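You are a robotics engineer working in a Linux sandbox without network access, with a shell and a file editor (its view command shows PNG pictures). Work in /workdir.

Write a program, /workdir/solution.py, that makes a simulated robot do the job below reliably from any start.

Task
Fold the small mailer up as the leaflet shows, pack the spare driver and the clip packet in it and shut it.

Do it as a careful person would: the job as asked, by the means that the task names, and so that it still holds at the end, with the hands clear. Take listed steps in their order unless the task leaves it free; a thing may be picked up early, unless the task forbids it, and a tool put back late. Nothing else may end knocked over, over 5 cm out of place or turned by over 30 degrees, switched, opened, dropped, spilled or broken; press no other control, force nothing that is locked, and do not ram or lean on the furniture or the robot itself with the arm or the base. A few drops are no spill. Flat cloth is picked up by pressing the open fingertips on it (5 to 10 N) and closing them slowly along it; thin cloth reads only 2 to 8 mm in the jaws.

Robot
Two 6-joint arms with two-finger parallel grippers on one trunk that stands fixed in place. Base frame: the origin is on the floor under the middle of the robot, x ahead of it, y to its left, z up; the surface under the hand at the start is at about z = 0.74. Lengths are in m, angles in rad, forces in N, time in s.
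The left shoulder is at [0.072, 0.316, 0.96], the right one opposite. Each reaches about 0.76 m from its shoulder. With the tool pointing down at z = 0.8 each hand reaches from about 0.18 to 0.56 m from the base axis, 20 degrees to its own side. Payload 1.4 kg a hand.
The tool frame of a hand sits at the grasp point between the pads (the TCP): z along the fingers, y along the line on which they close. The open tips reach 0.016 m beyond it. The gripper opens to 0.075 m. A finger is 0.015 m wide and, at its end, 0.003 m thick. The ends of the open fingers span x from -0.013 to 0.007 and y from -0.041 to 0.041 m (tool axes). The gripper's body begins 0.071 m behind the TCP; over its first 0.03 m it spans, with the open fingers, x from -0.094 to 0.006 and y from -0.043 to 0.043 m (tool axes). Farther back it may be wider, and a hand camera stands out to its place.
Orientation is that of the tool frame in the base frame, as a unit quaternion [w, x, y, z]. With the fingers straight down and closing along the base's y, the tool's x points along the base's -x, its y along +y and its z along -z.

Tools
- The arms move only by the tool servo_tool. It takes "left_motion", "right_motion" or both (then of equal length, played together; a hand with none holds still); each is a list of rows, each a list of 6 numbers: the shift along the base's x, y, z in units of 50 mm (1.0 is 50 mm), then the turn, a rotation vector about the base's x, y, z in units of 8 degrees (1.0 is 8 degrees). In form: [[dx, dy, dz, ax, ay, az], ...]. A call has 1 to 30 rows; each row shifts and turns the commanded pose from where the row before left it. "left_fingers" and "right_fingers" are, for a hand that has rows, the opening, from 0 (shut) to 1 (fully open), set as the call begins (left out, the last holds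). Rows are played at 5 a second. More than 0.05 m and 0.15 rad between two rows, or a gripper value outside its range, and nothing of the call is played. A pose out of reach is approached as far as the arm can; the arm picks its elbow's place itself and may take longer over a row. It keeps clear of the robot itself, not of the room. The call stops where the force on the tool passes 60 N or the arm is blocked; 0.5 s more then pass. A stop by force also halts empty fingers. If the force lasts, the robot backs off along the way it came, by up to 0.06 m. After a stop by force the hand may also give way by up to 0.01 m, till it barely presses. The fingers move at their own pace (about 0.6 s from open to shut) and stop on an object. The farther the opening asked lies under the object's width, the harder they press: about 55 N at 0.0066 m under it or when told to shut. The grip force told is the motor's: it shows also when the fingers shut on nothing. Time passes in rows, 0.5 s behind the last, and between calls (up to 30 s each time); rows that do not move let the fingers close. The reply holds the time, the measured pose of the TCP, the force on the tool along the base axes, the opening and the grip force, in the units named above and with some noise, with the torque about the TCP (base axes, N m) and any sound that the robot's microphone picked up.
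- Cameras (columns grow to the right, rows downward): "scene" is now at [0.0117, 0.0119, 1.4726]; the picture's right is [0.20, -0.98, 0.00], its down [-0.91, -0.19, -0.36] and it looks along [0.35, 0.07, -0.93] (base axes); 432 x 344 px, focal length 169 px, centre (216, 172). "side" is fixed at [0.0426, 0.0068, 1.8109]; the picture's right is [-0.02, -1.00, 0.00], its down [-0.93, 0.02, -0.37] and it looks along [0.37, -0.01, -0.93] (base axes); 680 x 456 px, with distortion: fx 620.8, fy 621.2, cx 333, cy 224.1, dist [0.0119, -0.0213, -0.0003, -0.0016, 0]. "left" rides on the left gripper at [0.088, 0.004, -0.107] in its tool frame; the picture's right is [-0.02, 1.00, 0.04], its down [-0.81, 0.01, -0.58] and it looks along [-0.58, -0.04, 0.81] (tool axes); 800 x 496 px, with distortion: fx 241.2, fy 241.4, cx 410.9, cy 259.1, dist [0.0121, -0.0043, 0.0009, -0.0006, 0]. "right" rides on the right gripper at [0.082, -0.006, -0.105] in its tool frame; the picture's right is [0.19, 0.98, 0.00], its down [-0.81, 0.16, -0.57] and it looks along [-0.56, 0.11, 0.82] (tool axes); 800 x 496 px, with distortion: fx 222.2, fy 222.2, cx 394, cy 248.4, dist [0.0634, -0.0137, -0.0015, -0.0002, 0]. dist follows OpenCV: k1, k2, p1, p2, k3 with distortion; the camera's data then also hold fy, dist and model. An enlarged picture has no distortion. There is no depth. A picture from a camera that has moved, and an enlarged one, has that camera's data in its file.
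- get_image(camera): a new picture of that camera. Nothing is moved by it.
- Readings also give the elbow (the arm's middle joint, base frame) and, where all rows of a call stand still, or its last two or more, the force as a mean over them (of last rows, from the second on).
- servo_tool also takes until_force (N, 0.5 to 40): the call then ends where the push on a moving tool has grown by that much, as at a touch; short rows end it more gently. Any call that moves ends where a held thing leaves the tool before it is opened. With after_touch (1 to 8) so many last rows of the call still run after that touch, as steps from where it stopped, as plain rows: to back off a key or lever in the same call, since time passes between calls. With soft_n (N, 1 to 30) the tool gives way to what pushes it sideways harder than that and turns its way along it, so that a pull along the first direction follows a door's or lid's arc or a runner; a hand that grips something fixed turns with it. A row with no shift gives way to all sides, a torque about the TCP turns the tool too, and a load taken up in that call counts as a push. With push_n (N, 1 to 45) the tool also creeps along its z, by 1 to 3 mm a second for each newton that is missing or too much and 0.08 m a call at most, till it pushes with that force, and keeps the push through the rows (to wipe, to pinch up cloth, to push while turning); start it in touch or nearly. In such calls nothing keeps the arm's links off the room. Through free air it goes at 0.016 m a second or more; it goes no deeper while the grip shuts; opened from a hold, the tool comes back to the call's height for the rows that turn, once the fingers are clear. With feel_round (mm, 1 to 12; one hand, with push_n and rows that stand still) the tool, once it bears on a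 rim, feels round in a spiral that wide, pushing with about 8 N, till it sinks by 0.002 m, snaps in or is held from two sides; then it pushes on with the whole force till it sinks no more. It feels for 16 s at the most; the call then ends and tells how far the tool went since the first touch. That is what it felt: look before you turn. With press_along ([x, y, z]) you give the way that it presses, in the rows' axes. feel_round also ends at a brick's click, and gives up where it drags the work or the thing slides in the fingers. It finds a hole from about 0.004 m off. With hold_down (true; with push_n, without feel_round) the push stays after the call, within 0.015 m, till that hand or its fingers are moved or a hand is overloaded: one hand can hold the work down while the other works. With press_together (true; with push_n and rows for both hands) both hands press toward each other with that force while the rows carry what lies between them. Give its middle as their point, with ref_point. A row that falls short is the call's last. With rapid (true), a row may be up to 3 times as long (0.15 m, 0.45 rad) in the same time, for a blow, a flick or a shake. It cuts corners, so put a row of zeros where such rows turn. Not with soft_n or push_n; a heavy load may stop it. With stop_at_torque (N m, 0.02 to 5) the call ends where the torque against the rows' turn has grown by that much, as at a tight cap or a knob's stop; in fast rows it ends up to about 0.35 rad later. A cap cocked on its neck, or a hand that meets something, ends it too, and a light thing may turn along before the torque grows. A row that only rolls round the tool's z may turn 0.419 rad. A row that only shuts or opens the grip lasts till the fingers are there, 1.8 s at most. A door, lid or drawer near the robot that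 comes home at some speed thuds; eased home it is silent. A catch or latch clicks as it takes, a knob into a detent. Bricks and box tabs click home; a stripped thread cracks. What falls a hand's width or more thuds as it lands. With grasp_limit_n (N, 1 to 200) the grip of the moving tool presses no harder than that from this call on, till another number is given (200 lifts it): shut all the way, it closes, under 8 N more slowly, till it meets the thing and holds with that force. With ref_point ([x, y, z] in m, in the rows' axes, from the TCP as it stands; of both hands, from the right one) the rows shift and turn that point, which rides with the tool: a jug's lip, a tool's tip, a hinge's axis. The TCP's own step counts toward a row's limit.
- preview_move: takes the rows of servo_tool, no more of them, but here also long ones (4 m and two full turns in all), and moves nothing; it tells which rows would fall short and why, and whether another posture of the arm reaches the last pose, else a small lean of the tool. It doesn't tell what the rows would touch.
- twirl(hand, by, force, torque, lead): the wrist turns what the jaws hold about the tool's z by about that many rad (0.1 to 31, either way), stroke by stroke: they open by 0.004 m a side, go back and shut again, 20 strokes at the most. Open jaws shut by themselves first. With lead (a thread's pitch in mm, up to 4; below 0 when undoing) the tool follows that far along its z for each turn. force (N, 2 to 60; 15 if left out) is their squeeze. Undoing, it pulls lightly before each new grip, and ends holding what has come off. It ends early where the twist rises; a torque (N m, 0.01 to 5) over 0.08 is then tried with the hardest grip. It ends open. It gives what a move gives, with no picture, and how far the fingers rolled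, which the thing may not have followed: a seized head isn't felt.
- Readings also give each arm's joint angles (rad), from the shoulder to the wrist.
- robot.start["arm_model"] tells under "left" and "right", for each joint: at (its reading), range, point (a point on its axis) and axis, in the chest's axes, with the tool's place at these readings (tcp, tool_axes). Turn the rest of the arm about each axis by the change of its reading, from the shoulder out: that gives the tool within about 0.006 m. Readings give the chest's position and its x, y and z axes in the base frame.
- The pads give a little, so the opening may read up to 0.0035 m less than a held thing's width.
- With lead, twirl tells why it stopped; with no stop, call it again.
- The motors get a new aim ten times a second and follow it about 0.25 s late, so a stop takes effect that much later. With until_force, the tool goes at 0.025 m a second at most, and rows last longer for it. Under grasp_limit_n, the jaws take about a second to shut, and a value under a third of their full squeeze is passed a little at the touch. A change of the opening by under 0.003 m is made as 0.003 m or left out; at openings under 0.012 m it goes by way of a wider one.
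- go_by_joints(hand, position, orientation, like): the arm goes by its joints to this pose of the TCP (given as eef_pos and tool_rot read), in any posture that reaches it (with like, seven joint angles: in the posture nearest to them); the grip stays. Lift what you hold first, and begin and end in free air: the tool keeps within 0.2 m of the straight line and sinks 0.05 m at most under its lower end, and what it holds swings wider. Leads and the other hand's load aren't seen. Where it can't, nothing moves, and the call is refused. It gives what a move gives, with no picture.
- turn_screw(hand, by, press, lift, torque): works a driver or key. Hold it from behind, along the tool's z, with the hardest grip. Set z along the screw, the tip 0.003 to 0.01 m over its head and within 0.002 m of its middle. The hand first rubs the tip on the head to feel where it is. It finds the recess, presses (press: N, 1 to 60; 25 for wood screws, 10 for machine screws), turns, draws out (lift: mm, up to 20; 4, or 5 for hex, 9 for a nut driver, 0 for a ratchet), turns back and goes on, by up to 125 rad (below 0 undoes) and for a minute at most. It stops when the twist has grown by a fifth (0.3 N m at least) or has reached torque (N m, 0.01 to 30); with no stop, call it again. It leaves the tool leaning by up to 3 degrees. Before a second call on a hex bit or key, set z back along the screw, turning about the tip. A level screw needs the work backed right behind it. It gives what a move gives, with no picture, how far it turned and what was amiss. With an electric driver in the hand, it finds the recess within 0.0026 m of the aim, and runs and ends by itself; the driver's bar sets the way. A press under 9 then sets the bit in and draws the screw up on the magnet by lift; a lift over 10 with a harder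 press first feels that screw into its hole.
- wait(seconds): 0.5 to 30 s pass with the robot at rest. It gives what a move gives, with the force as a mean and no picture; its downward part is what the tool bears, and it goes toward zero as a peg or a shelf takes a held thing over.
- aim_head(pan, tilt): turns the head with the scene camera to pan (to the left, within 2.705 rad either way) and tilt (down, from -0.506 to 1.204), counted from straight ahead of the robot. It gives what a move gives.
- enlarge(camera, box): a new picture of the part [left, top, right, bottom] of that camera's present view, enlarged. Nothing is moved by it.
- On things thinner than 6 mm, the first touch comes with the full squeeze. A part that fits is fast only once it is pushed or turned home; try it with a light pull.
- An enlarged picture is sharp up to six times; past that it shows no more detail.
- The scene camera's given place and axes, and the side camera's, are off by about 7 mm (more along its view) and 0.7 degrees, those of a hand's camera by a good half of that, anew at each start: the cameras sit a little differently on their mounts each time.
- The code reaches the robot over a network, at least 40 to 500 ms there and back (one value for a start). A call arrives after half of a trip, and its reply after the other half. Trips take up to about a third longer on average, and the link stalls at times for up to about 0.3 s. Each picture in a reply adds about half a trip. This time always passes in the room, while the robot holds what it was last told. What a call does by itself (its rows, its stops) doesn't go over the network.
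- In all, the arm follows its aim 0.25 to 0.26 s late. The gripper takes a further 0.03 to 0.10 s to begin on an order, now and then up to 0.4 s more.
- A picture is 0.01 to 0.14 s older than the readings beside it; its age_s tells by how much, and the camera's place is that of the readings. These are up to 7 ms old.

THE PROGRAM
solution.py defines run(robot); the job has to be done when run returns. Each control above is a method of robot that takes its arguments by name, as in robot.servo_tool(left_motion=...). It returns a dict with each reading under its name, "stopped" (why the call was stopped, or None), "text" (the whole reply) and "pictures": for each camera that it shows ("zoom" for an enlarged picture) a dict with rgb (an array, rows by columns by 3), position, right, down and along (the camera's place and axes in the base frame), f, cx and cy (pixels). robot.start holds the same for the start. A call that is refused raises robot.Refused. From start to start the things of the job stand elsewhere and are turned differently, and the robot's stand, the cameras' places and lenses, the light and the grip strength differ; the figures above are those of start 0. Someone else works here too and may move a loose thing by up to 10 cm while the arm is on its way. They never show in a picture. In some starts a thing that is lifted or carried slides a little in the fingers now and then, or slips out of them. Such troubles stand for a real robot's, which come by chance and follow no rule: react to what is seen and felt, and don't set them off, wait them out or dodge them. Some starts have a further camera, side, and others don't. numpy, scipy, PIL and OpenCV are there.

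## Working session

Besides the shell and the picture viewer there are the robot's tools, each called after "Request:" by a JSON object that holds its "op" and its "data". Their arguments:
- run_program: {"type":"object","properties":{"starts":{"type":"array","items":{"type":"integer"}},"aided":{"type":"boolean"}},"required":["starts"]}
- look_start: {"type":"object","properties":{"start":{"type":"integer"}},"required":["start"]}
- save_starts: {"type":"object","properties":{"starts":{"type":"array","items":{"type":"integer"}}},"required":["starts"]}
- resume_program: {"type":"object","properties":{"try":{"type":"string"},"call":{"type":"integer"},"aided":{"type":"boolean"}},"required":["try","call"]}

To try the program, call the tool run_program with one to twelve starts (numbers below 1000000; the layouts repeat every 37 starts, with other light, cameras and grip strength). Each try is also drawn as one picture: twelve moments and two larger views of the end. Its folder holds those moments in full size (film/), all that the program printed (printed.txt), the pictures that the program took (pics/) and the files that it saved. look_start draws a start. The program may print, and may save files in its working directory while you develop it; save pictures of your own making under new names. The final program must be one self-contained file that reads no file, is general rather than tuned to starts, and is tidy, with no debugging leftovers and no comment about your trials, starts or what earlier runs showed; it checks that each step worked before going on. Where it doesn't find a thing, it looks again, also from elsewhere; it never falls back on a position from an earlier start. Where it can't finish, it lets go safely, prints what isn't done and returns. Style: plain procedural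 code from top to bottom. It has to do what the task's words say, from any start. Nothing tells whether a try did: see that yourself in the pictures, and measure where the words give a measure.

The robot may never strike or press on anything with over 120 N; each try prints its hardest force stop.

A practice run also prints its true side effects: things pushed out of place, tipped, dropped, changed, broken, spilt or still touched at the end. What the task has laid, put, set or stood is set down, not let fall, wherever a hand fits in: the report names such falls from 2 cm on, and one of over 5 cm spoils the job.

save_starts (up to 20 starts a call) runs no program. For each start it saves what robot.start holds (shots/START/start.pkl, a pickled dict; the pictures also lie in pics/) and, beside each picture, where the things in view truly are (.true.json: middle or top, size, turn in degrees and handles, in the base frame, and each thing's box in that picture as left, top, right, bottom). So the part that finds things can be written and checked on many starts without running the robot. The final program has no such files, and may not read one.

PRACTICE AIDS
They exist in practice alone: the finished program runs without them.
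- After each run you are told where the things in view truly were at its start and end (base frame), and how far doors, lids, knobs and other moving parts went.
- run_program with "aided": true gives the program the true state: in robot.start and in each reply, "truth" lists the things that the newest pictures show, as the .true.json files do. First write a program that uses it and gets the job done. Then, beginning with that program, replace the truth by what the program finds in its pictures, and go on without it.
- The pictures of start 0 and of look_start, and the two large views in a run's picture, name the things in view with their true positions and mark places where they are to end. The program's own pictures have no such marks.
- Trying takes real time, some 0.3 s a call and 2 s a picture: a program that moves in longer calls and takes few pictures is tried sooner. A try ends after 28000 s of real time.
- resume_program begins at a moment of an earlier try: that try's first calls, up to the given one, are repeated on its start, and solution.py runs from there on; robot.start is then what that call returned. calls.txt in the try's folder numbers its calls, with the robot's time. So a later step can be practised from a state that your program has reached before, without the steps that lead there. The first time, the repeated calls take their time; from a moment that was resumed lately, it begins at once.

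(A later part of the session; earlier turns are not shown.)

```bash
cd /workdir && sed -n 420,950p solution.py
```

```text
    T = panel_pose(name, folds)
    return apply(T, point), T[:3, 2]


def own(name):
    """The name of such a panel on the side that is being worked on."""
    return f'{who(L)} {name}'


# ---------------------------------------------------------------- cameras

GRID = 4  # mm per cell of a map of the table
AREA = (100, 900, -700, 700)  # what such a map covers: x from and to, y from and to
CHEST = 198  # the robot's chest hides the table up to this x
HEAD_SPREAD = np.array([7, 7, 12, .012, .012, .012])


def given_pose(picture):
    u, _, vt = np.linalg.svd(np.c_[picture['right'], picture['down'], picture['along']])
    return pose(1000 * np.array(picture['position']), u @ vt)


def view_of(camera, picture):
    """A picture together with the transform from the base frame to its camera's frame."""
    if camera == 'scene':
        T = given_pose(picture) @ twist(S['head'])
    else:
        T = hand_pose(camera) @ inv(reading(camera)) @ given_pose(picture) @ twist(S['cal'][camera][16:])
    return dict(picture, camera=camera, rgb=picture['rgb'].astype(np.float32), base=inv(T))


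def photo(camera):
    return view_of(camera, call('get_image', camera=camera)['pictures'][camera])


def pixels(view, Q):
    """Where points given in the camera's frame show in its picture."""
    z = np.maximum(Q[..., 2], 1)
    x, y = Q[..., 0] / z, Q[..., 1] / z
    if view.get('dist') is not None:
        k1, k2, p1, p2, k3 = view['dist']
        r = np.minimum(x * x + y * y, 4.5)
        g = 1 + r * (k1 + r * (k2 + r * k3))
        x, y = x * g + 2 * p1 * x * y + p2 * (r + 2 * x * x), y * g + p1 * (r + 2 * y * y) + 2 * p2 * x * y
    return np.stack([view['cx'] - .5 + view['f'] * x, view['cy'] - .5 + view.get('fy', view['f']) * y], -1)


def close_up(points, border):
    """An enlarged picture from the scene camera that shows these points with a border round them."""
    scene = S['scene']
    Q = apply(scene['base'], points)
    uv = pixels(scene, Q)
    size = np.array(scene['rgb'].shape[1::-1])
    share = np.max((np.ptp(uv, axis=0) + 2 * border * scene['f'] / Q[:, 2].mean()) / size)
    half = np.clip(share, 1 / 6, .99) * size / 2
    middle = np.clip((uv.min(0) + uv.max(0)) / 2, half, size - half)
    box = np.r_[middle - half, middle + half].round().astype(int).tolist()
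    return view_of('scene', call('enlarge', camera='scene', box=box)['pictures']['zoom'])


def sample(image, uv):
    return map_coordinates(image, [uv[..., 1], uv[..., 0]], order=1, mode='nearest')


def blur(image, sigma):
    return cv2.GaussianBlur(image.astype(np.float32), (0, 0), sigma)


def morph(mask, operation, size):
    return cv2.morphologyEx(mask.astype(np.uint8), operation, np.ones((size, size), np.uint8))


def map_points(area=AREA, cell=GRID, height=0):
    """A grid of points on a level plane at a height over the table: rows along x, columns along y."""
    x, y = np.meshgrid(np.arange(*area[:2], cell), np.arange(*area[2:], cell), indexing='ij')
    return np.dstack([x, y, np.full(x.shape, S['table'] + height)])


def colours_at(view, points):
    """The colours that a picture shows at a grid of points; black where they are out of view."""
    uv = pixels(view, apply(view['base'], points)).astype(np.float32)
    return cv2.remap(view['rgb'], np.clip(uv, -9, 9999), None, cv2.INTER_LINEAR)


def footprint(box):
    """The cells of the table's map that the flat blank covers when it lies at box."""
    cells = (apply(box, OUTLINE)[:, 1::-1] - [AREA[2], AREA[0]]) / GRID
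    shape = (AREA[1] - AREA[0]) // GRID, (AREA[3] - AREA[2]) // GRID
    return cv2.fillPoly(np.zeros(shape, np.uint8), [np.round(cells).astype(np.int32)], 1)


# ---------------------------------------------------------------- the flat blank and the table

def search_blank(view, yaws):
    """Where the blank's brown shape fits a picture best, and how well, up to 1."""
    top = colours_at(view, map_points()) + 4
    warmth = np.log(top[..., 0] / top[..., 2])
    seen = top.min(2) > 4
    cool = np.percentile(warmth[50:150, 75:275][seen[50:150, 75:275]], 25)
    warmth = np.where(seen, np.clip(warmth - cool, .15, .6), .25).astype(np.float32)
    best = 0, None
    for yaw in yaws:
        box = frame([AREA[0] + 240, AREA[2] + 240, S['table']], rz=yaw) @ pose(-MIDDLE)
        inside = footprint(box)[:120, :120].astype(np.float32)
        ring = morph(inside, cv2.MORPH_DILATE, 11) - inside
        score = cv2.matchTemplate(warmth, inside / inside.sum() - ring / ring.sum(), cv2.TM_CCORR) / .45
        if score.max() > best[0]:
            i, j = np.unravel_index(score.argmax(), score.shape)
            best = score.max(), pose([i * GRID, j * GRID, 0]) @ box
    return best


def outline_samples():
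    """Points along the blank's outline and its two slots, with the outward directions there."""
    slots = [np.array([(x + 2.35 * i, 10.9 * j, CARD) for i, j in ((-1, -1), (-1, 1), (1, 1), (1, -1))])
             for x in (-81.6, 81.6)]
    points, normals = [], []
    for loop in [OUTLINE] + slots:
        for a, b in zip(loop, np.roll(loop, -1, 0)):
            n = int(norm(b - a) / 4)
            if norm(b - a) >= 5 and abs(a[0] + b[0]) < 420:
                points += [a + (b - a) * (k + .5) / n for k in range(n)]
                normals += [np.cross(b - a, [0, 0, 1]) / norm(b - a)] * n
    return np.array(points), np.array(normals)


def find_edges(view, M, warmth, hidden, reach):
    """Outline points, the pixels within reach of them where the brown ends, and the normals there."""
    points, normals = outline_samples()
    Q = apply(M, points)
    uv = pixels(view, Q)
    along = pixels(view, apply(M, points + .1 * np.cross([0, 0, 1], normals))) - uv
    across = along[:, ::-1] * [1, -1] / (norm(along, axis=1)[:, None] + 1e-12)
    scale = np.sum(across * (pixels(view, apply(M, points + normals)) - uv), 1)
    across *= np.sign(scale)[:, None]
    offsets = np.arange(-reach, reach + .01, .5)
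    lines = uv[:, None] + offsets[:, None] * across[:, None]
    drop = sample(warmth, lines - across[:, None]) - sample(warmth, lines + across[:, None])
    k = np.clip(drop.argmax(1), 1, len(offsets) - 2)
    before, peak, after = (drop[np.arange(len(k)), k + d] for d in (-1, 0, 1))
    fine = np.clip((before - after) / np.minimum(before - 2 * peak + after, -1e-6) / 4, -.5, .5)
    found = uv + (offsets[k] + fine)[:, None] * across
    narrow = (abs(points[:, 0]) < 131) & (abs(points[:, 1]) < 56)
    good = ((uv > 4) & (uv < np.array(warmth.shape[::-1]) - 5)).all(1) & (norm(Q[:, :2], axis=1) < 1.9 * Q[:, 2])
    good &= (~narrow | (abs(scale) > 1.5) & (reach < 6)) & (peak > 9) & (sample(hidden, found) < .1)
    return points[good], found[good], across[good]


def fit_blank(view, box):
    """Fit the blank's outline to a picture. Gives its pose in the camera's frame and a weight matrix for
    errors of that pose, or None if the outline isn't there."""
    warmth, light = blur(view['rgb'][..., 0] - view['rgb'][..., 2], .8), blur(view['rgb'].mean(2), 1)
    dark = light < .55 * np.median(light[warmth > .7 * np.percentile(warmth, 97)])
    hidden = morph(morph(dark, cv2.MORPH_OPEN, 7), cv2.MORPH_DILATE, 9).astype(np.float32)
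    M = view['base'] @ box
    units = np.array([10, 10, 10, .01, .01, .01])

    def misses(x):
        return np.sum((pixels(view, apply(twist(x * units) @ M, points)) - found) * across, 1)

    for reach in (30, 20, 12, 6, 3, 2.5):
        points, found, across = find_edges(view, M, warmth, hidden, reach)
        if len(points) < 50:
            return None
        damping = np.repeat([reach / 3, .1], 3)
        fit = least_squares(lambda x: np.r_[misses(x), damping * x], np.zeros(6), loss='cauchy',
                            f_scale=max(.4, reach / 6))
        M = twist(fit.x * units) @ M
    left_over = misses(np.zeros(6))
    if np.median(abs(left_over)) > .45:
        return None
    J = np.array([(misses(d * 1e-3) - left_over) / 1e-3 for d in np.eye(6)]).T / units
    covariance = inv(J.T @ J + 1e-6 * np.eye(6)) + np.diag([.2] * 3 + [.0008] * 3) ** 2
    return M, np.linalg.cholesky(inv(covariance)).T


def learn_colours(view, box):
    """Note how the table and the card look to this camera."""
    points, inside = map_points(), footprint(box)
    top = colours_at(view, points)
    card = np.median(top[(morph(inside, cv2.MORPH_ERODE, 5) > 0) & (top[..., 0] > 1.1 * top[..., 2])], 0)
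    ring = morph(inside, cv2.MORPH_DILATE, 25) > morph(inside, cv2.MORPH_DILATE, 7)
    ring &= (points[..., 0] > apply(box, MIDDLE)[0] - 30) & (top.mean(2) > .5 * card.mean())
    S['colours'][view['camera']] = np.median(top[ring], 0), card


def find_blank():
    """Find the flat blank with the scene camera. Returns the sighting, for the calibration."""
    for pan in (None, .3, -.3, 0):
        if pan is not None:
            stand_by(WIDE, 180)
            call('aim_head', pan=pan, tilt=1.0)
        S['scene'] = photo('scene')
        score, box = search_blank(S['scene'], range(0, 360, 4))
        if score < .25:
            continue
        view = close_up(apply(box, OUTLINE), 40)
        fit = fit_blank(view, box)
        if fit:
            seen = inv(view['base']) @ fit[0]
            eye, middle = inv(view['base'])[:3, 3], apply(seen, MIDDLE)
            middle = eye + (middle - eye) * (S['table'] - eye[2]) / (middle[2] - eye[2])
            S['box'] = frame(middle, rz=bearing(seen[:, 0])) @ pose(-MIDDLE)
            learn_colours(view, S['box'])
            return {'camera': 'scene', 'mount': given_pose(view), 'fit': fit}
    raise RuntimeError('the flat mailer was not found')


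def table_mask(top):
    """The cells of a map that have the table's colour."""
    ratio = np.log((blur(top, .7) + 4) / (S['colours']['scene'][0] + 4))
    return (np.ptp(ratio, axis=2) < .11) & (abs(ratio.mean(2)) < .35)


def find_table_edge():
    """The table's near edge, as a and b in x = a + b y."""
    top = colours_at(close_up(map_points((150, 460, -450, 460), 150).reshape(-1, 3), 0), map_points())
    table, light = table_mask(top).astype(np.float32), np.log(top.mean(2) + 4)
    a, b, y = np.meshgrid(np.arange(150, 480, 2.), np.arange(-.4, .4, .01), np.arange(-400, 401, 8), indexing='ij')
    uv = np.stack([y - AREA[2], a + b * y - AREA[0]], -1) / GRID
    step = np.clip(sample(light, uv + [0, 1]) - sample(light, uv - [0, 1]), 0, .3) * np.where(a + b * y < CHEST, .3, 1)
    score = (step * sample(table, uv + [0, 3]) * sample(table, uv + [0, 10])).sum(2)
    return a[..., 0].flat[score.argmax()], b[..., 0].flat[score.argmax()]


def behind_edge(points):
    """How far points lie from the table's near edge."""
    a, b = S['edge']
    return (points[..., 0] - a - b * points[..., 1]) / np.hypot(1, b)


# ---------------------------------------------------------------- calibration

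WIDE = (150, 580, 250)  # a place for the hands that leaves the whole table in view


def fingertip_marks(opening):
    return np.array([[5.5, s * (opening / 2 + 1), 15] for s in (-1, 1)])


def find_fingertips(view, mount, opening):
    """The pixels of both dark fingertips in a hand's picture, or None if their ground isn't plain."""
    light, tips = blur(view['rgb'].mean(2), .7), []
    for mark in fingertip_marks(opening):
        tip, shank = pixels(view, apply(inv(mount), [mark, mark - [5, -np.sign(mark[1]), 15]]))
        along = (tip - shank) / norm(tip - shank) * view['f'] / 250
        grid = (tip + np.arange(-30, 22, .25)[:, None, None] * along
                + np.arange(-24, 24, .25)[:, None] * [along[1], -along[0]])
        patch = sample(light, grid)
        finger, ground = np.percentile(patch[:60], 8), np.median(patch[130:])
        labels = cv2.connectedComponents((patch < (finger + ground) / 2).astype(np.uint8))[1]
        if ground - finger < 20 or patch[170:].std() > 12 or not labels[0].any():
            return None
        i, j = np.nonzero(labels == np.bincount(labels[0][labels[0] > 0]).argmax())
        tips.append(grid[i.max(), j[i >= i.max() - 4]].mean(0))
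    return np.array(tips)


def sight_blank(h, search):
    """What a hand's camera sees of the blank, as a list of one sighting or none."""
    view = photo(h)
    mount = inv(reading(h)) @ given_pose(view)
    tips = find_fingertips(view, mount, gap(h))
    if tips is not None:
        S['tips'][h].append({'pixels': tips, 'view': dict(view, rgb=None), 'mount': mount, 'gap': gap(h)})
    box = search_blank(view, bearing(S['box'][:, 0]) + np.arange(-12, 13, 3))[1] if search else S['box']
    fit = None if box is None else fit_blank(view, box)
    if not fit:
        return []
    if search:
        learn_colours(dict(view, base=fit[0] @ inv(S['box'])), S['box'])
    return [{'camera': h, 'mount': mount, 'fit': fit, 'posture': posture(h, reading(h))}]


def calibrate(sightings):
    """Fit the errors of both arms and all cameras to these sightings of the blank and to earlier ones."""
    S['rounds'].append((S['box'], sightings))

    def unpack(x):
        boxes = [pose([20 * u, 20 * v, 741 + 10 * x[50] - box[2, 3]]) @ box @ frame(rz=3 * w)
                 for (box, _), (u, v, w) in zip(S['rounds'], x[51:].reshape(-1, 3))]
        return {L: CAL_MEAN + x[:22] * CAL_SPREAD, R: CAL_MEAN + x[22:44] * CAL_SPREAD}, x[44:50] * HEAD_SPREAD, boxes

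    def misses(x):
        cal, head, boxes = unpack(x)
        out = [x]
        for box, (_, seen) in zip(boxes, S['rounds']):
            for one in seen:
                h, (M, weight) = one['camera'], one['fit']
                if h == 'scene':
                    camera = one['mount'] @ twist(head)
                else:
                    camera = true_pose(h, *one['posture'], cal[h]) @ one['mount'] @ twist(cal[h][16:])
                D = inv(camera) @ box @ inv(M)
                miss = weight @ np.r_[D[:3, 3], D[2, 1], D[0, 2], D[1, 0]]
                out.append(miss / (1 + miss @ miss / tolerance ** 2) ** .25)
        for h, tips in S['tips'].items():
            for last in tips[-1:]:
                marks = apply(inv(last['mount'] @ twist(cal[h][16:])), fingertip_marks(last['gap']))
                out.append((pixels(last['view'], marks) - np.median([t['pixels'] for t in tips], 0)).ravel() / .4)
        return np.concatenate(out)

    x = np.zeros(51 + 3 * len(S['rounds']))
    for tolerance in (1000, 4):
        x = least_squares(misses, x, max_nfev=5, method='trf', x_scale=10).x
    S['cal'], S['head'], boxes = unpack(x)
    S['box'], S['table'] = boxes[-1], boxes[-1][2, 3]
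    S['scene'] = view_of('scene', S['scene'])


def blank_has_stayed():
    before = S['box']
    find_blank()
    return norm(apply(before, OUTLINE) - apply(S['box'], OUTLINE), axis=1).max() < 6


def calibrate_from(gather):
    """Calibrate with the sightings that gather gives, provided that nobody has moved the blank meanwhile."""
    for _ in range(3):
        sightings = gather()
        if blank_has_stayed() and sightings:
            return calibrate(sightings)
    raise RuntimeError("the hands' cameras don't make it out")


def sight_from_above():
    """Look at the blank from well above, wherever it lies."""
    stand_by()
    sightings = [find_blank()]
    middle = apply(S['box'], MIDDLE)
    for h, s in SIDE.items():
        sightings += sight_blank(h, True)
        y = np.clip(s * middle[1] + 60, 70, 260)
        facing = np.clip(bearing([300 - middle[0], y + 40 - s * middle[1]]) % 360, 110, 180)
        for x, z, turned, lean in ((370, 130, -35, 0), (370, 100, 35, 0), (400, 110, 0, 20)):
            way = at([x, s * y, S['table'] + z], s * (facing + turned), lean * cos(facing), s * lean * sin(facing))
            go({h: swing_to(h, way)}, still=1)
            trim(h)
            sightings += sight_blank(h, True)
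        stand_by()
    return sightings


def sight_closely():
    """Look at the blank in its working place, from postures like those of the work."""
    sightings = [find_blank()]
    poses = [((-30, 60, 90), 150, 10, 0), ((-10, 70, 50), 150, 0, 70), ((20, 40, 60), 145, 45, 80),
             ((20, 50, 60), 100, 35, 0), ((30, 50, 60), 185, 35, 0), ((40, 40, 60), 125, 50, -80),
             ((-10, 70, 50), 150, 0, -70)]
    middle = apply(S['box'], MIDDLE)
    for h, s in SIDE.items():
        seen = sight_blank(h, True)
        for (x, y, z), side, lean, roll in poses:
            way = at(middle + [x, s * y, z], s * (side - roll), lean * cos(side), s * lean * sin(side))
            go({h: swing_to(h, way)}, still=1)
            trim(h)
            seen += sight_blank(h, False)
        stand_by()
        if len(seen) < 4:
            return []
        sightings += seen
    return sightings


# ---------------------------------------------------------------- seeing how the mailer stands
# The mailer is drawn as the scene camera would show it, and its pose and folds are fitted to the picture.
# Both are compared by four marks: brown card, bright white card, the flutes in a cut edge, and blue ink.

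INSIDE, OUTSIDE, CUT = range(3)
RING, RING_RADIUS = (-39.7, 159.4, -CARD), 26.4  # printed on the lid


def solid(name):
    """A panel's faces as planes, the kind of each face, and the panel's corners."""
    corners = PANELS[name][3]
    creases = [(point, way) for other, (parent, point, way, _) in PANELS.items() if parent and name in (other, parent)]
    planes, kinds = [(0, 0, 1, -CARD), (0, 0, -1, -CARD)], [INSIDE, OUTSIDE]
    for a, b in zip(corners, np.roll(corners, -1, 0)):
        out = (b - a)[::-1] * [1, -1] / norm(b - a)
        planes.append(np.sign(out @ (a - corners.mean(0))) * np.r_[out, 0, -out @ a])
        kinds.append(OUTSIDE if any(abs(((a + b) / 2 - point) @ way) < 1.5 for point, way in creases) else CUT)
    return np.array(planes), np.array(kinds), np.array([(x, y, z) for x, y in corners for z in (-CARD, CARD)])


SOLIDS = {name: solid(name) for name in PANELS}


def mailer_corners(folds):
    return np.concatenate([apply(S['box'] @ panel_pose(name, folds), SOLIDS[name][2]) for name in PANELS])


def rays(view, u, v):
    return np.float32([(u + .5 - view['cx']) / view['f'], (v + .5 - view['cy']) / view['f'], np.ones(np.shape(u))])


def on_table(view, u, v):
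    """The points at the table's height that these pixels show."""
    camera = inv(view['base'])
    along = np.moveaxis(rays(view, u, v), 0, -1) @ camera[:3, :3].T
    return camera[:3, 3] + along * (S['table'] - camera[2, 3]) / along[..., 2:]


def marks_in(view, shrink):
    """The view at a smaller scale, with each pixel's marks and its ray. The rays are scattered a little within
    their pixels, so that a drawn edge moves smoothly."""
    table, card = S['colours']['scene']
    tint, warmth = np.log((view['rgb'] + 4) / (table + 4)), np.log((card + 4) / (table + 4)) @ [1, -1, 0]
    brown = blur(tint @ [1, -1, 0], .6) / warmth
    v, u = np.indices(brown.shape)
    floor = (behind_edge(on_table(view, u, v)) < 0) & (on_table(view, u, v)[..., 0] > CHEST)
    ground = np.where(floor, np.clip(np.median(np.r_[0, brown[floor & (brown < .8)]]), .2, .7), .2)
    brown = np.clip(1.7 * (brown - ground) / (1 - ground) - .3, 0, 1)
    unprinted = cv2.morphologyEx(blur(tint[..., 2], 1), cv2.MORPH_CLOSE, np.ones((7, 7), np.uint8))
    white = np.clip((unprinted - .13) / .18, 0, 1) * (1 - brown)
    pits = cv2.morphologyEx(np.log(view['rgb'].mean(2) + 15), cv2.MORPH_BLACKHAT, np.ones((5, 5), np.uint8))
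    flutes = np.clip(4 * blur(np.clip(pits - .15, 0, .5), .8), 0, .8) * morph(brown > .6, cv2.MORPH_DILATE, 3)
    bluer, darker = (cv2.morphologyEx(blur(tint @ mix, .6), cv2.MORPH_TOPHAT, np.ones((13, 13), np.uint8))
                     for mix in ([-1, 0, 1], [-1, 0, 0]))
    ink = np.clip(12 * (np.minimum(bluer, darker) - .15), 0, 2)
    marks = cv2.resize(np.dstack([brown, white, flutes, ink]).astype(np.float32), None, fx=1 / shrink, fy=1 / shrink,
                       interpolation=cv2.INTER_AREA)
    view = dict(view, marks=marks, **{key: view[key] / shrink for key in ('f', 'cx', 'cy')})
    v, u = np.indices(marks.shape[:2])
    return dict(view, rays=rays(view, u + .618 * v % 1 - .5, v + .618 * u % 1 - .5),
                hidden=on_table(view, u, v)[..., 0] < CHEST)


def draw_mailer(view, box, folds):
    """The marks that the mailer would show. White card that faces sideways may be bright or not, and so may
    the surroundings. Also gives the pixels that the mailer covers."""
    depth, marks = np.where(view['hidden'], 0, np.inf), view['marks'] * np.float32([0, .6, .4, 0])
    for name, (planes, kinds, corners) in SOLIDS.items():
        T = box @ panel_pose(name, folds)
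        uv = pixels(view, apply(view['base'] @ T, corners))
        (u0, v0), (u1, v1) = np.clip([uv.min(0), uv.max(0) + 2], 0, 9999).astype(int)
        faces = (planes @ inv(view['base'] @ T)).astype(np.float32)
        outward = np.tensordot(faces[:, :3], view['rays'][:, v0:v1, u0:u1], 1) + np.float32(1e-12)
        crossing = -faces[:, 3, None, None] / outward
        entry = crossing * (outward < 0)
        near, window = entry.max(0), np.s_[v0:v1, u0:u1]
        hit = near < np.minimum(np.where(outward > 0, crossing, np.inf).min(0), depth[window])
        face, seen = entry[:, hit].argmax(0), view['marks'][window][hit, 1]
        bright, area = (np.bincount(face, weights, len(kinds)) for weights in (seen, None))
        level = np.maximum(np.clip(3 * planes[:, :3] @ T[2, :3] - 1.5, 0, .5), bright / (area + 1))[face]
        white, kind = np.clip(seen, level - .2, level + .2), kinds[face]
        depth[window][hit] = near[hit]
        marks[window][hit] = np.c_[kind != OUTSIDE, white * (kind == OUTSIDE), .8 * (kind == CUT), 0 * seen]
        if name == 'lid':
            spots = np.moveaxis(view['rays'][:, v0:v1, u0:u1] * near, 0, -1) - apply(view['base'] @ T, RING)
            marks[window][hit & (entry[1] == near) & (abs(norm(spots, axis=2) - RING_RADIUS) < 2.3), 3] = 2
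    return marks, (depth > 0) & (depth < np.inf)


def best_shift(view, box, folds):
    """By how much the mailer has to be shifted for its marks to fall on those in the picture."""
    marks, covered = draw_mailer(view, box, folds)
    padded = np.pad(view['marks'], ((45, 45), (45, 45), (0, 0)))
    score = cv2.matchTemplate(padded, marks * covered[..., None] * np.float32([1, .3, 1, .3]), cv2.TM_CCORR)
    uv = pixels(view, apply(view['base'], box[:3, 3]))
    return on_table(view, *(uv + cv2.minMaxLoc(score)[3] - 45)) - box[:3, 3]


def fit_mailer(view):
    """The pose and the folds that match a picture best, and the share of the mailer that still doesn't match.
    Creases stay flat until they are worked on, and those of a locked side stay as they are."""
    held = [f'{side} {name}' for side in S['locked'] for name in ('front ear', 'back ear', 'outer', 'top', 'inner')]
    held += ['front', 'back'] if S['locked'] else []
    names = [name for name in PANELS if (S['folds'][name] or name in S['expected']) and name not in held]
    coarse, fine = marks_in(view, 3), marks_in(view, 1)
    before, likely = (np.array([0, 0, 0] + [{**S['folds'], **more}[name] for name in names], float)
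                      for more in ({}, S['expected']))
    spread = np.array([15, 15, 8] + [12 if name in S['expected'] else 5 for name in names])
    doubt = np.where(spread > 5, 10, 70)
    steps = np.diag([1, 1, .5] + [.7 if name in ('back', 'lid') else 2 for name in names])

    def state(x):
        folds = {**S['folds'], **S['expected'], **dict(zip(names, x[3:]))}
        return S['box'] @ frame([x[0], x[1], 0], rz=x[2]), dict(folds, lid=min(folds['lid'], 92))

    def misses(x, picture):
        size = 2 * apply(view['base'], S['box'][:3, 3])[2] / picture['f']
        surprise = np.sign(x - likely) * np.sqrt(doubt * np.log1p(((x - likely) / spread) ** 2))
        sunk = np.minimum(mailer_corners(state(x)[1])[:, 2] - S['table'] + 2, 0)
        return np.r_[size * cv2.pyrDown(draw_mailer(picture, *state(x))[0] - picture['marks']).ravel(), surprise, sunk]

    def best(guesses, picture):
        return min(guesses, key=lambda x: norm(misses(x, picture)))

    def refine(x, picture, moves, rounds):
        for _ in range(rounds):
            J = np.array([misses(x + move, picture) - misses(x - move, picture) for move in moves]) / 2
            change = np.linalg.solve(J @ J.T + .3 * np.eye(len(J)), -J @ misses(x, picture)) @ moves
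            x = best([x + t * change for t in (0, .4, 1, 2, 4)], picture)
        return x

    def search(x):
        turned = [x + t * abs(t) * steps[2] for t in range(-18, 19, 2)]
        shifted = [np.r_[(best_shift(coarse, *state(y)) @ S['box'][:3, :2]), y[2:]] for y in turned]
        x = refine(best([x] + shifted, coarse), coarse, 3 * steps[:3], 3)
        for k in np.nonzero(spread == 12)[0]:
            x = best([x] + [np.r_[x[:k], angle, x[k + 1:]] for angle in range(-42, 120, 7)], coarse)
        return refine(x, coarse, 3 * steps, 3)

    x = best([search(before + t * (likely - before)) for t in ((1, .5, 0) if S['expected'] else (1,))], coarse)
    x = refine(x, fine, steps, 3)
    marks, covered = draw_mailer(fine, *state(x))
    wrong = abs(marks - fine['marks'])[morph(covered, cv2.MORPH_DILATE, 9) > 0, :2].max(1) > .6
    return (*state(x), wrong.mean())


def look():
    """See where the mailer is and how its creases stand. If it isn't where it should be, look farther round."""
    def fit(border):
        corners = np.r_[mailer_corners(S['folds']), mailer_corners({**S['folds'], **S['expected']})]
        return fit_mailer(close_up(corners, border))

    known = S['box']
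    for attempt, border in enumerate((50, 50, 110, 170)):
        S['box'], folds, misfit = fit(border)
        moved = norm(S['box'][:3, 3] - known[:3, 3])
        if border > 50 or moved > 30:
            S['box'], folds, misfit = fit(50)
        if misfit < .08 + .04 * len(S['locked']) + .04 * attempt and moved < 180:
            S.update(folds=folds, expected={})
            return
        S['box'] = known
        stand_by(WIDE, 180)
    raise RuntimeError("it can't be made out any more")


# ---------------------------------------------------------------- the driver and the packet
```

```bash
cd /workdir && sed -n 950,1460p solution.py
```

```text
# ---------------------------------------------------------------- the driver and the packet

DRIVER, PACKET = 'spare driver', 'clip packet'
SIZES = {DRIVER: (76, 36, 18), PACKET: (70, 45, 16)}  # roughly, and without the driver's blue terminals
UPRIGHT_GRIPS = [at([0, 0, -CARD], camera) for camera in (0, 180)]


def working_place(yaw):
    """Where the mailer is folded: lid to one side for the first two walls, then lid away from the robot."""
    a, b = S['edge']
    return frame([np.clip(a + 75 + 60 * abs(b), 410, 458), -70 * cos(yaw), S['table']], rz=yaw)


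def tints(view, points):
    """The colours at these points, as logarithms of their ratios to the table's colour."""
    return np.log((colours_at(view, points) + 4) / (S['colours'][view['camera']][0] + 4))


def item_masks(name, top, foot):
    """Maps of what has an item's colour: the packet's yellow, or the driver's white in ever deeper shade."""
    if name == PACKET:
        return [np.all([morph(t[..., 1] - t[..., 2] > least, cv2.MORPH_CLOSE, 5) for t in (top, foot)], 0)
                for least in (.8, 1, 1.2, .6)]
    light, grey = np.clip(128 + 100 * top.mean(2), 0, 255), np.ptp(top, axis=2) < .3
    ground = np.where(grey & (light > 80), light, np.median(np.r_[128, light[grey & (light > 80)]]))
    lighter = light - cv2.medianBlur(ground.astype(np.uint8), 81)
    return [morph(grey & (lighter > least), cv2.MORPH_CLOSE, 7) for least in (19, 10, -10, -40)]


def spot_item(name, view, area):
    """Look for an item in a part of a picture. Notes its pose and tells whether it was found."""
    cell, found = 1.5, []
    masks = item_masks(name, *(tints(view, map_points(area, cell, z - CARD)) for z in (SIZES[name][2], 3)))
    for rank, mask in enumerate(masks):
        for contour in cv2.findContours(morph(mask, cv2.MORPH_OPEN, 7), cv2.RETR_LIST, cv2.CHAIN_APPROX_NONE)[0]:
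            middle, sides, yaw = cv2.minAreaRect((contour[:, 0, ::-1] * cell + [area[0], area[2]]).astype(np.float32))
            item = frame([*middle, S['table']], rz=yaw + 90 * (sides[0] < sides[1]))
            misfit = abs(np.log((np.sort(sides)[::-1] + cell) / SIZES[name][:2])).max()
            ends = tints(view, apply(item, [[(s * (max(sides) / 2 + d), 0, 7) for d in range(1, 12)] for s in (-1, 1)]))
            if misfit < .35 and (name == PACKET or np.mean(ends[..., 2] - ends[..., 0] > .3) > .15):
                found.append((misfit + .04 * rank, item))
    if found:
        S['items'][name] = min(found, key=lambda one: one[0])[1]
    return bool(found)


def around(item):
    x, y, _ = item[:3, 3]
    return x - 160, x + 160, y - 160, y + 160


def find_item(name):
    """Look for an item where it was last seen, then all over the table, then with the hands' cameras."""
    near = S['edge'][0]
    areas = [(near - 80, near + 440, y - 260, y + 260) for y in (-390, 390, 0)]
    areas = [around(S['items'][name])] + areas if name in S['items'] else areas
    stand_by(WIDE, 180)
    for area in areas:
        corners = [(x, y, S['table']) for x, y in product(area[:2], area[2:])]
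        if spot_item(name, close_up(corners, 0), area):
            return
    for place in ((330, 340, 170), (330, 520, 220), (450, 250, 260)):
        stand_by(place)
        for h, s in SIDE.items():
            if spot_item(name, photo(h), (near - 80, near + 440, 300 * s - 350, 300 * s + 350)):
                return
    raise RuntimeError(f'the {name} was not found')


def hovering(way):
    return pose([-40 * way[0, 2], -40 * way[1, 2], 75]) @ way


def fits(h, way):
    """Whether a hand can take a pose and rise from it, with room to spare toward the robot's body and the table."""
    parts = apply(way, [(85, 0, -115), (-70, 40, -85), (-70, -40, -85), (-44, 0, -166)])
    room = min(norm(np.maximum(abs(parts) - [150, 400, 850], 0), axis=1).min(), parts[0, 2] - S['table'] + 15)
    return room > 55 and all(margin(h, T) > .06 for T in (way, pose([10, 0, 35]) @ way, hovering(way)))


def handy_grip(item):
    """The hand and the upright grip with which an item is best taken for packing, or None."""
    h = L if item[1, 3] > 0 else R
    grip = max(UPRIGHT_GRIPS, key=lambda grip: margin(h, item @ grip))
    return (h, grip) if fits(h, item @ grip) else None


def take(h, name, grip):
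    """Look at an item from just above, and close the jaws on it."""
    before = S['items'][name]
    go({h: swing_to(h, hovering(before @ grip))}, {h: 75}, grip=200, step=40, still=2)
    seen = spot_item(name, photo(h), around(before))
    change = inv(before) @ S['items'][name]
    if not seen or norm(change[:3, 3]) > 35 or abs(change[1, 0]) > .3:
        raise InterruptedError(f'the {name} has been moved')
    way = S['items'][name] @ frame(rz=180 * (change[0, 0] < 0)) @ grip
    go({h: raised(way, 25)}, still=1)
    way = pose(shortfall(h, raised(way, 25))) @ way
    go({h: [way, pressed(way, 2)]}, step=10, still=1)
    height = -shortfall(h, way)[2]
    if height > 10:
        raise InterruptedError(f'a finger has come down on the {name}')
    close_jaws(h, raised(way, height + 2), 12)
    carry(h, raised(way, 30), 12)


def carry(h, path, step=25):
    go({h: path}, step=step)
    if gap(h) < 12:
        raise InterruptedError('the jaws are empty')


def put_down(h, way, above):
    """Lower the held item until it bears, open just enough and draw the fingers out. Then shut them, to feel
    whether it clings to one of them. If so, try again and tip the open hand, to wipe the item off on its support."""
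    for tip in (0, 10, 11, 12):
        tipped = frame(way[:3, 5], *-tip * way[:3, 1]) @ pose(-way[:3, 5]) @ way
        carry(h, [drawn(way, 20), pressed(way, 1.5)], 10)
        go({h: pressed(tipped, tip / 5)}, {h: gap(h) + 7}, turn_step=2, still=3)
        go({h: [drawn(way, 20), above]}, step=14)
        close_jaws(h, above, 12)
        if gap(h) < 12:
            return
    raise RuntimeError('an item clings to the fingers')


def needed_room():
    """The cells of the table's map that the blank and the hands will sweep over."""
    points = map_points()
    needed = (abs(points[..., 1]) < 300) & (points[..., 0] < working_place(0)[0, 3] + 280)
    if not S['folds']['back']:
        shift = turning_place() - apply(S['box'], MIDDLE)
        needed |= np.any([footprint(pose(t * shift) @ S['box']) for t in np.linspace(0, 1, 12)], 0)
    return needed


def distance_from(cells):
    return GRID * cv2.distanceTransform(1 - cells.astype(np.uint8), cv2.DIST_L2, 5)


def is_parked(name):
    x, y, _ = S['items'][name][:3, 3]
    room = sample(distance_from(needed_room()), np.array([[y - AREA[2], x - AREA[0]]]) / GRID)
    return room[0] > 45 and handy_grip(S['items'][name]) is not None


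def parking_spots(name):
    """For each hand, the best poses in which an item would be out of the way and handy."""
    points = map_points()
    room = distance_from(needed_room())
    table = distance_from(1 - morph(table_mask(colours_at(photo('scene'), points)), cv2.MORPH_CLOSE, 21))
    free = (room > 56) & (table > 35) & (behind_edge(points) > 55) & (behind_edge(points) < 330)
    for other, item in S['items'].items():
        free &= (other == name) | (norm(points - item[:3, 3], axis=2) > 115)
    leeway = np.minimum([room, table, behind_edge(points)], 75).sum(0)
    cost = norm(points - S['items'][name][:3, 3], axis=2) - 3 * leeway
    spots = {}
    for h, s in SIDE.items():
        reach = np.hypot(points[..., 0] - 60, points[..., 1] - 300 * s)
        near = (free & (reach < 480) & (points[..., 1] * s > 0))[::5, ::3]
        best = points[::5, ::3][near][cost[::5, ::3][near].argsort()[:60]]
        poses = (frame(p, rz=yaw) for p, yaw in product(best, range(0, 360, 30)))
        spots[h] = [T for T in poses if handy_grip(pose([12, 0, 0]) @ T) and handy_grip(pose([-12, 0, 0]) @ T)]
    return spots


def handover_spots(name, h):
    """Poses between the arms, on the table or on the flat blank, in which this hand can take an item."""
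    others = [item[:3, 3] for other, item in S['items'].items() if other != name]
    places = [np.array([x, y * SIDE[h], S['table']]) for y, x in product((30, -10), range(340, 520, 30))]
    free = [p for p in places if behind_edge(p) > 60 and norm(p - others) > 115 and not S['folds']['back']]
    poses = (frame(p, rz=yaw) for p, yaw in product(free, range(0, 360, 30)))
    return [T for T in poses if any(fits(h, T @ grip) for grip in UPRIGHT_GRIPS)]


def move_item(name, spots):
    """Move an item to one of a hand's spots with the plainest grip that reaches both places, if there is one."""
    options = product((0, -12, 12), (0, -10, 10, -20, 20), range(-40, 41, 10))
    for along, skew, lean in sorted(options, key=lambda option: np.abs(option) @ [2, 2, 1]):
        for h, camera in product(spots, (0, 180)):
            grip = at([along, 0, 6 * sin(abs(lean)) - CARD], camera + skew, lean)
            spot = next((T for T in spots[h] if fits(h, T @ grip)), None) if fits(h, S['items'][name] @ grip) else None
            if spot is not None:
                take(h, name, grip)
                carry(h, swing_to(h, raised(spot @ grip, 30)))
                S['items'][name] = spot
                put_down(h, spot @ grip, raised(spot @ grip, 50))
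                return True
    return False


def park(name):
    """Put an item where it is out of the way and handy. Failing that, pass it to a hand that has room for it."""
    spots = parking_spots(name)
    if move_item(name, spots) or move_item(name, {OTHER[h]: handover_spots(name, h) for h in SIDE if spots[h]}):
        return
    draw_nearer(name)


def draw_nearer(name):
    """Hook a fingertip behind an item that lies too far off for a grip, and pull it toward the shoulder."""
    item = S['items'][name]
    h = L if item[1, 3] > 0 else R
    outward = frame(item[:3, 3], rz=bearing(item[:2, 3] - [60, 300 * SIDE[h]]))
    depth = abs(inv(item) @ outward)[:2, 0] @ [46, 23]
    for lean in range(10, 61, 5):
        behind, pulled, free = (outward @ at([depth + 24 * sin(lean) + x, 0, 3], 90 * SIDE[h], -lean)
                                for x in (14, -70, -60))
        if fits(h, behind) and behind_edge(apply(outward, [-70, 0, 0])) > 50:
            go({h: swing_to(h, hovering(behind))}, {h: 0}, step=40)
            go({h: [raised(behind, 30), behind, pulled, raised(free, 10), raised(free, 75)]}, step=10)
            return
    raise RuntimeError(f'the {name} is out of reach')


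def pack(name):
    """Lay an item along the back of the box, the packet on the driver. The hand tilts to get past the lid."""
    h, grip = handy_grip(S['items'][name])
    S['flip'] = h == R
    take(h, name, grip)
    half = (gap(h) + 1) / 2
    height, tilt = (CARD, 23) if name == DRIVER else (SIZES[DRIVER][2], 16)
    way = frame([0, 22 - half, height], rx=tilt) @ at([0, half, 0], 180)
    over = at([0, -12, 100], 180, -5, -22)
    carry(h, swing_to(h, placed(pose([-240, -10, -45]) @ over)))
    carry(h, placed([pose([-170, -10, 0]) @ over, over]))
    S['items'][name] = S['box'] @ pose([0, 22, 0])
    put_down(h, pose(shortfall(h, placed(over)) * [1, 1, 0]) @ placed(way), placed(over))
    act(L, pose([-150, -10, 20]) @ over)


def is_packed(name):
    x, y, _ = apply(inv(S['box']), S['items'][name][:3, 3])
    return abs(x) < 66 and abs(y) < 42


# ---------------------------------------------------------------- bringing the blank to its place

# Pairs of places on the blank's outline between which two fingertips can hold it: x, y and the outward bearing.
CLASPS = [[(0, -103, 270), (0, 263, 90)], [(0, -103, 270), (-80, 209, 145)], [(0, -103, 270), (80, 209, 35)],
          [(137, -58, 315), (-80, 209, 145)], [(-137, -58, 225), (80, 209, 35)],
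          [(137, -58, 315), (-137, 58, 135)], [(-137, -58, 225), (137, 58, 45)]]


def turning_place():
    return np.array([np.interp(S['edge'][0], [180, 250, 380], [395, 445, 505]), 0, S['table']])


def clasp_blank(poses):
    """How the hands can hold the blank by its edges while it goes through these poses: each hand's waypoints and
    its way out from the edge, in the mailer's frame. A finger that leans more than it must jams on the table."""
    def across(clasp):
        return abs(bearing(poses[3][:2, :2] @ np.subtract(*clasp)[:2]) - 90)

    for clasp in np.roll(sorted(CLASPS + [c[::-1] for c in CLASPS], key=across)[:3], -S['try'], 0):
        ways, aside = {}, {}
        for (h, s), (x, y, out) in zip(SIDE.items(), clasp):
            edge = frame([x, y, -CARD], rz=bearing(np.subtract(*clasp)) - 90)
            leaning = [edge @ at([0, 0, 6 * sin(abs(lean))], 180, -lean, 12 * s, force=(0, -2.5 * s, -3))
                       for lean in sorted(range(-10, 41, 5), key=abs)]
            aside[h] = pose([18 * cos(out), 18 * sin(out), 0])
            fitting = [[way for way in leaning if fits(h, T @ way)] for T in poses]
            if all(fitting) and all(behind_edge(apply(T @ aside[h], [x, y, 0])) > 22 for T in poses):
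                ways[h] = np.array([choice[0] for choice in fitting])
        if len(ways) == 2:
            return ways, aside
    return None, None


def slide_blank(shift, turn):
    """Set a fingertip of each hand on the table beside the flat blank, and slide it between them."""
    def beside(h, k):
        return poses[k] @ aside[h] @ pressed(ways[h][k], 4)

    def holding(h, k, push=1, down=1):
        return poses[k] @ loaded(ways[h][k], ways[h][k][:3, 4] * [push, push, down])

    middle = apply(S['box'], MIDDLE)
    for away, share in product((0, 80, -80), (1, .5, .25)):
        poses = [frame(middle + t * (shift + [away, 0, 0]), rz=t * turn) @ pose(-middle) @ S['box']
                 for t in np.linspace(0, share, 7)]
        ways, aside = clasp_blank(poses)
        if ways:
            break
    else:
        raise RuntimeError('the flat mailer is out of reach')
    go({h: swing_to(h, raised(beside(h, 0), 35)) for h in SIDE}, {L: 0, R: 0}, step=40)
    go({h: [raised(beside(h, 0), 8), beside(h, 0)] for h in SIDE}, step=12)
    ways = {h: pose([0, 0, -shortfall(h, beside(h, 0))[2]]) @ ways[h] for h in SIDE}
    go({h: [holding(h, 0, 1.2, 1.3), holding(h, 0, 2.2, 1.3), holding(h, 0)] for h in SIDE}, step=10, still=1)
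    ways = {h: pose(-shortfall(h, holding(h, 0)) @ poses[0][:3, :3]) @ ways[h] for h in SIDE}
    travel = {h: (holding(h, 1) - holding(h, 0))[:3, 5] * [1, 1, 0] for h in SIDE}
    friction = {h: 1.4 * travel[h] / (norm(travel[h]) + .5) for h in SIDE}
    for k in (1, 2, 3, 4, 5, 6, 6):
        go({h: loaded(holding(h, k), holding(h, k)[:3, 4] + friction[h]) for h in SIDE}, step=14)
        for h in SIDE:
            behind = shortfall(h, holding(h, k)) * [1, 1, 0]
            if norm(behind) > 55:
                raise InterruptedError('a finger is stuck')
            friction[h] += .08 * behind
            friction[h] *= min(1, 5 / (norm(friction[h]) + .01))
    go({h: [holding(h, 6, 0, .7), raised(beside(h, 6), 8), raised(beside(h, 6), 35)] for h in SIDE}, step=15)


def slide_to(goal, yaw, tolerance):
    """Bring the blank's middle to the goal and turn it to yaw, if given. After a poor stroke, hold it elsewhere."""
    S['try'], expected = 0, np.inf
    for stroke in range(16):
        shift = (goal - apply(S['box'], MIDDLE)) * [1, 1, 0]
        turn = 0 if yaw is None else bearing((inv(S['box']) @ frame(rz=yaw))[:, 0])
        size = norm([*shift, 2.5 * turn])
        if size < tolerance + stroke:
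            return
        share = min(1, 130 / size)
        S['try'], expected = S['try'] + int(size > expected), size * (1 - share / 2)
        perform(lambda: slide_blank(shift * share, turn * share))
        find_blank()
    raise RuntimeError("the flat mailer doesn't follow the fingers")


# ---------------------------------------------------------------- the front and back wall

def expect(angles):
    """Note the folds that a step should leave; the next look checks them."""
    S['expected'].update(angles)


def pry(role, crease, out, camera, span, angle, side_lean=0):
    """Start a flap that lies flat: one finger stands at its crease, the other grips its edge and tilts it up."""
    out = np.array(out)
    s = np.sign(out @ [sin(camera), -cos(camera)])

    def way(tilt, z, down=0, inward=0, slack=0):
        lean = (3 - tilt) * out + side_lean * np.array([cos(camera), sin(camera)])
        bears = crease + (.3 * span * out if tilt < 1 else 0 * out)
        return loaded(at([*crease, z], camera, *lean, -s * (span + slack) / 2), [*(-inward * out), -down], [*bears, z])

    approach(role, way(0, 90), jaws=span + 11)
    act(role, way(0, 10))
    act(role, [way(0, 1), way(0, 1, 5)], step=6)
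    act(role, way(0, 1, 5), jaws=span, still=1)
    act(role, [way(0, 1, 17), way(0, 1, 34)], step=15)
    act(role, way(0, 1, 34, 4), jaws=0, grip=12, still=3)
    for k in (2, 4, 6, 8):
        act(role, [way(angle * n / 8, 1, 34, 4) for n in (k - 1, k)], step=10)
    wait(2)
    act(role, way(angle, 1, 17), jaws=span + 12, grip=200)
    act(role, [way(angle, 1, slack=12), way(angle - 5, 25, slack=12), way(3, 80)], step=20)


def start_tuck():
    expect({'tuck': 21})
    pry(L, (-20, 205), (0, 1), 180, 55.7, 39, 8)


def start_back_wall():
    """Slide a finger under the raised tuck and the lid, and lift them until the back crease gives."""
    def fork(p, lean, force=(0, 0, 0)):
        return at(p, 180, 0, lean, 37.5, force)

    def under(angle, force):
        point, push = on_panel('back', {'back': angle}, [20, 178, -CARD])
        return fork(point, np.interp(angle, [15, 75], [69, 38]), push * force)

    expect({'back': 35, 'lid': 0, 'tuck': S['folds']['tuck']})
    floor = at([60, 10, 2], 180, 0, -40, -2)
    hold_down(R, floor, 18)
    approach(L, fork([20, 300, 60], 60), jaws=75)
    act(L, fork([20, 272, 8], 69))
    act(L, [fork([20, 235, 3], 69), fork([20, 200, 4], 69, [0, -1, 0]), fork([20, 180, 6], 69, [0, -1.5, .5])], step=12)
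    act(L, [under(a, 1.5) for a in np.arange(7.5, 76, 7.5)], step=15)
    wait(3)
    act(L, [under(a, 0) for a in (60, 45, 33)] + [fork([20, 244, 123], 60)], step=25)
    ease_off(R, floor, 18)


def wall_angle(role, s):
    """How far the front (s = -1) or back wall is folded, going by the fingertip that pushes it."""
    _, y, z = apply(inv(S['box']) @ hand_pose(who(role)), [0, 0, TIP])
    return bearing([s * y - 51.5, z]) + 1


def push_against(role, path, hold, **args):
    """Push along a path while the other hand, which is at the waypoint hold, takes up most of the force along y."""
    other = None if hold is None else [loaded(hold, hold[:3, 4] - [0, .7 * way[1, 4], 0]) for way in path]
    act(role, path, other=other, **args)


def overfold(role, way, s, hold=None):
    """Push a wall on until it will spring back to upright, and give the crease time to set."""
    for force in range(8, 23, 2):
        angle = wall_angle(role, s)
        if angle > 150.5 + 2 * S['try']:
            break
        push_against(role, [way(angle + 4, force)], hold, step=12, still=2)
    wait(5)
    push_against(role, [way(a, 0) for a in (145, 130, 110, 90, 70, 55)], hold, jaws=5, step=20)


def fold_back_wall():
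    def way(angle, force):
        radius = np.interp(angle, [40, 90, 130], [105, 60, 54])
        point, push = on_panel('back', {'back': angle}, [40, 51.5 + radius, -2.5])
        return at(point, 180, 0, np.interp(angle, [90, 145], [62, 45]), -2, push * force * 50 / radius)

    expect({'back': 90, 'left back ear': -28, 'right back ear': -28})
    front = at([55, -90, 2], 170, 0, -56, -2)
    hold_down(R, front, 11, 70)
    act(R, loaded(front, [0, 2, -11]))
    approach(L, at([40, 290, 70], 180, 0, 62), jaws=0)
    act(L, [at([40, 260, 60], 180, 0, 62), way(25, 0)])
    act(L, [way(a - 2, a / 30) for a in range(30, 141, 10)] + [way(140, 5)], step=15)
    overfold(L, way, 1)
    ease_off(R, front, 11)
    act(L, at([20, 200, 120], 180, 0, 40))


def start_front_wall():
    expect({'front': 13})
    pry(R, (40, -47), (0, -1), 180, 62.4, 34, 10)


def fold_front_wall():
    def way(angle, force):
        point, push = on_panel('front', {'front': angle}, [48, -99, -2.5])
        return at(point, 180, np.interp(angle, [60, 120], [0, 11]),
                  np.interp(angle, [15, 45, 120, 160], [-54, -62, -58, -43]), 2, push * force)

    expect({'front': 90, 'back': 80, 'left front ear': -28, 'right front ear': -28})
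    approach(L, at([-190, 160, 140], 180, -10, 0), jaws=0)
    act(L, [at([-170, -10, 100], 180, -22, -5), at([-25, 3, 50], 180, -24, -7)])
    floor = at([-15, 15, 2], 180, -24, -7)
    hold_down(L, floor, 32, 25)
    approach(R, at([48, -190, 70], 180, 0, -50), jaws=0)
    act(R, [at([48, -130, 3], 180, 0, -54), at([48, -105, 1], 180, 0, -54)], step=15)
    angle, force = 10, 3.5
    for _ in range(12):
        push_against(R, [way(angle + 9, force), way(angle + 18, force)], pressed(floor, 32), step=12)
        behind, angle = angle + 18 - wall_angle(R, -1), wall_angle(R, -1)
        force = np.clip(force + .12 * behind, 3, 10)
        if angle > 126:
            break
    overfold(R, way, -1, pressed(floor, 32))
    act(R, at([30, -150, 80], 180, 0, -50), step=20)
    upright = at([-15, 15, 2], 180, -24, 2)
    act(L, [pressed(upright, force) for force in (20, 12, 3)], jaws=6, step=15)
    act(L, [pressed(upright, -3), at([-25, 5, 30], 180, -24, -5)], step=12)
    act(L, [at([-170, -10, 100], 180, -22, -5), at([-190, 160, 140], 180, -10, 0)])


def carry_mailer():
    """Take the mailer by its front wall, or by its lid while that wall is down, and slide it to its place."""
    wall, way = 'front', at([-52, -51.5, 36], 180, -25, 0)
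    if S['folds']['front'] < 70:
        wall, way = 'back', at([-62, 51.5, 115], 180, -40, 0)
    way = panel_pose(wall, S['folds']) @ inv(panel_pose(wall, {wall: 90})) @ way
    start, goal, clear = S['box'], S['place'], pose([-100, 0, 15]) @ drawn(way, 70)
    round_the_lid = at([-200, 100, 140], 180, -10, 0)
    approach(L, round_the_lid if abs(start[0, 0]) > .7 else clear, jaws=40)
    act(L, [clear, drawn(way, 70), way])
    close_jaws(who(L), placed(way), 15)
    if gap(who(L)) > .8:
        change = inv(start) @ goal
        go({who(L): [start @ frame(t * change[:3, 3], rz=t * bearing(change[:, 0])) @ inv(start) @ placed(way)
                     for t in np.linspace(0, 1, 3 + int(abs(bearing(change[:, 0])) / 6))[1:]]}, still=1)
        S['box'] = goal
    act(L, way, jaws=40, grip=200, still=1)
    act(L, [drawn(way, 70), clear])


# ---------------------------------------------------------------- the sides

EAR_ANGLES = (-40, 0, 45, 90, 135)
EAR_POSTURES = {  # the camera's bearing and the wrist's leans at those angles of the ear
    'front': ((210, -5, -38), (200, -15, -38), (220, -35, -30), (255, -48, -18), (265, -55, -13)),
    'back': ((243, -52, 2), (243, -53, 7), (245, -55, 8), (270, -55, -22), (270, -55, -30))}
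BESIDE = at([-190, -30, 120], 270, -20, -20)
FLOOR_HOLD = at([35, 0, 2], 352, 30, -20)


def start_side():
    expect({own('inner'): 18})
    pry(L, (-142, -22), (-1, 0), 270, 66.7, 38, 15)


def fold_ear(wall, s):
    """Sweep an ear round low down, where the push hardly bends its wall. On a wall that leans out it rises midway."""
    ear, leaning = f'left {wall} ear', min(S['folds'][wall] + 3, 82.5 - 4.5 * s)

    def way(angle, force):
        folds = {wall: np.interp(angle, [-50, 0, 90, 135], [82, 87, leaning, leaning - 3]), ear: angle}
        point, push = on_panel(ear, folds, [-119.8, s * 62.5, -5])
        return at(point, *[np.interp(angle, EAR_ANGLES, v) for v in zip(*EAR_POSTURES[wall])], force=push * force)

    expect({own(wall + ' ear'): 87})
    entry = (210, -10, -30) if s < 0 else (260, -52, -5)
    act(L, [at([x, s * y, z], *entry) for x, y, z in ((-160, 90, 40), (-135, 102, 25), (-110, 98, 12))])
    act(L, [way(a, 1.5) for a in range(-30, 136, 15)], step=12)
    act(L, way(147 + 4 * s + 4 * S['try'], 2 + .3 * S['try']), step=12)
    wait(5)
    act(L, [way(a, 0) for a in (130, 110, 85, 65)] + [at([-160, 0, 40], 270, -50, -15)], step=20)


def fold_ears():
    floor = at([25, 0, 2], 0, 25, -12)
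    hold_down(R, floor, 18)
    approach(L, at([-170, -110, 110], 240, -25, -25), jaws=0)
    for wall, s in (('front', -1), ('back', 1)):
        if S['folds'][own(wall + ' ear')] < 81:
            fold_ear(wall, s)
    ease_off(R, floor, 18)
```

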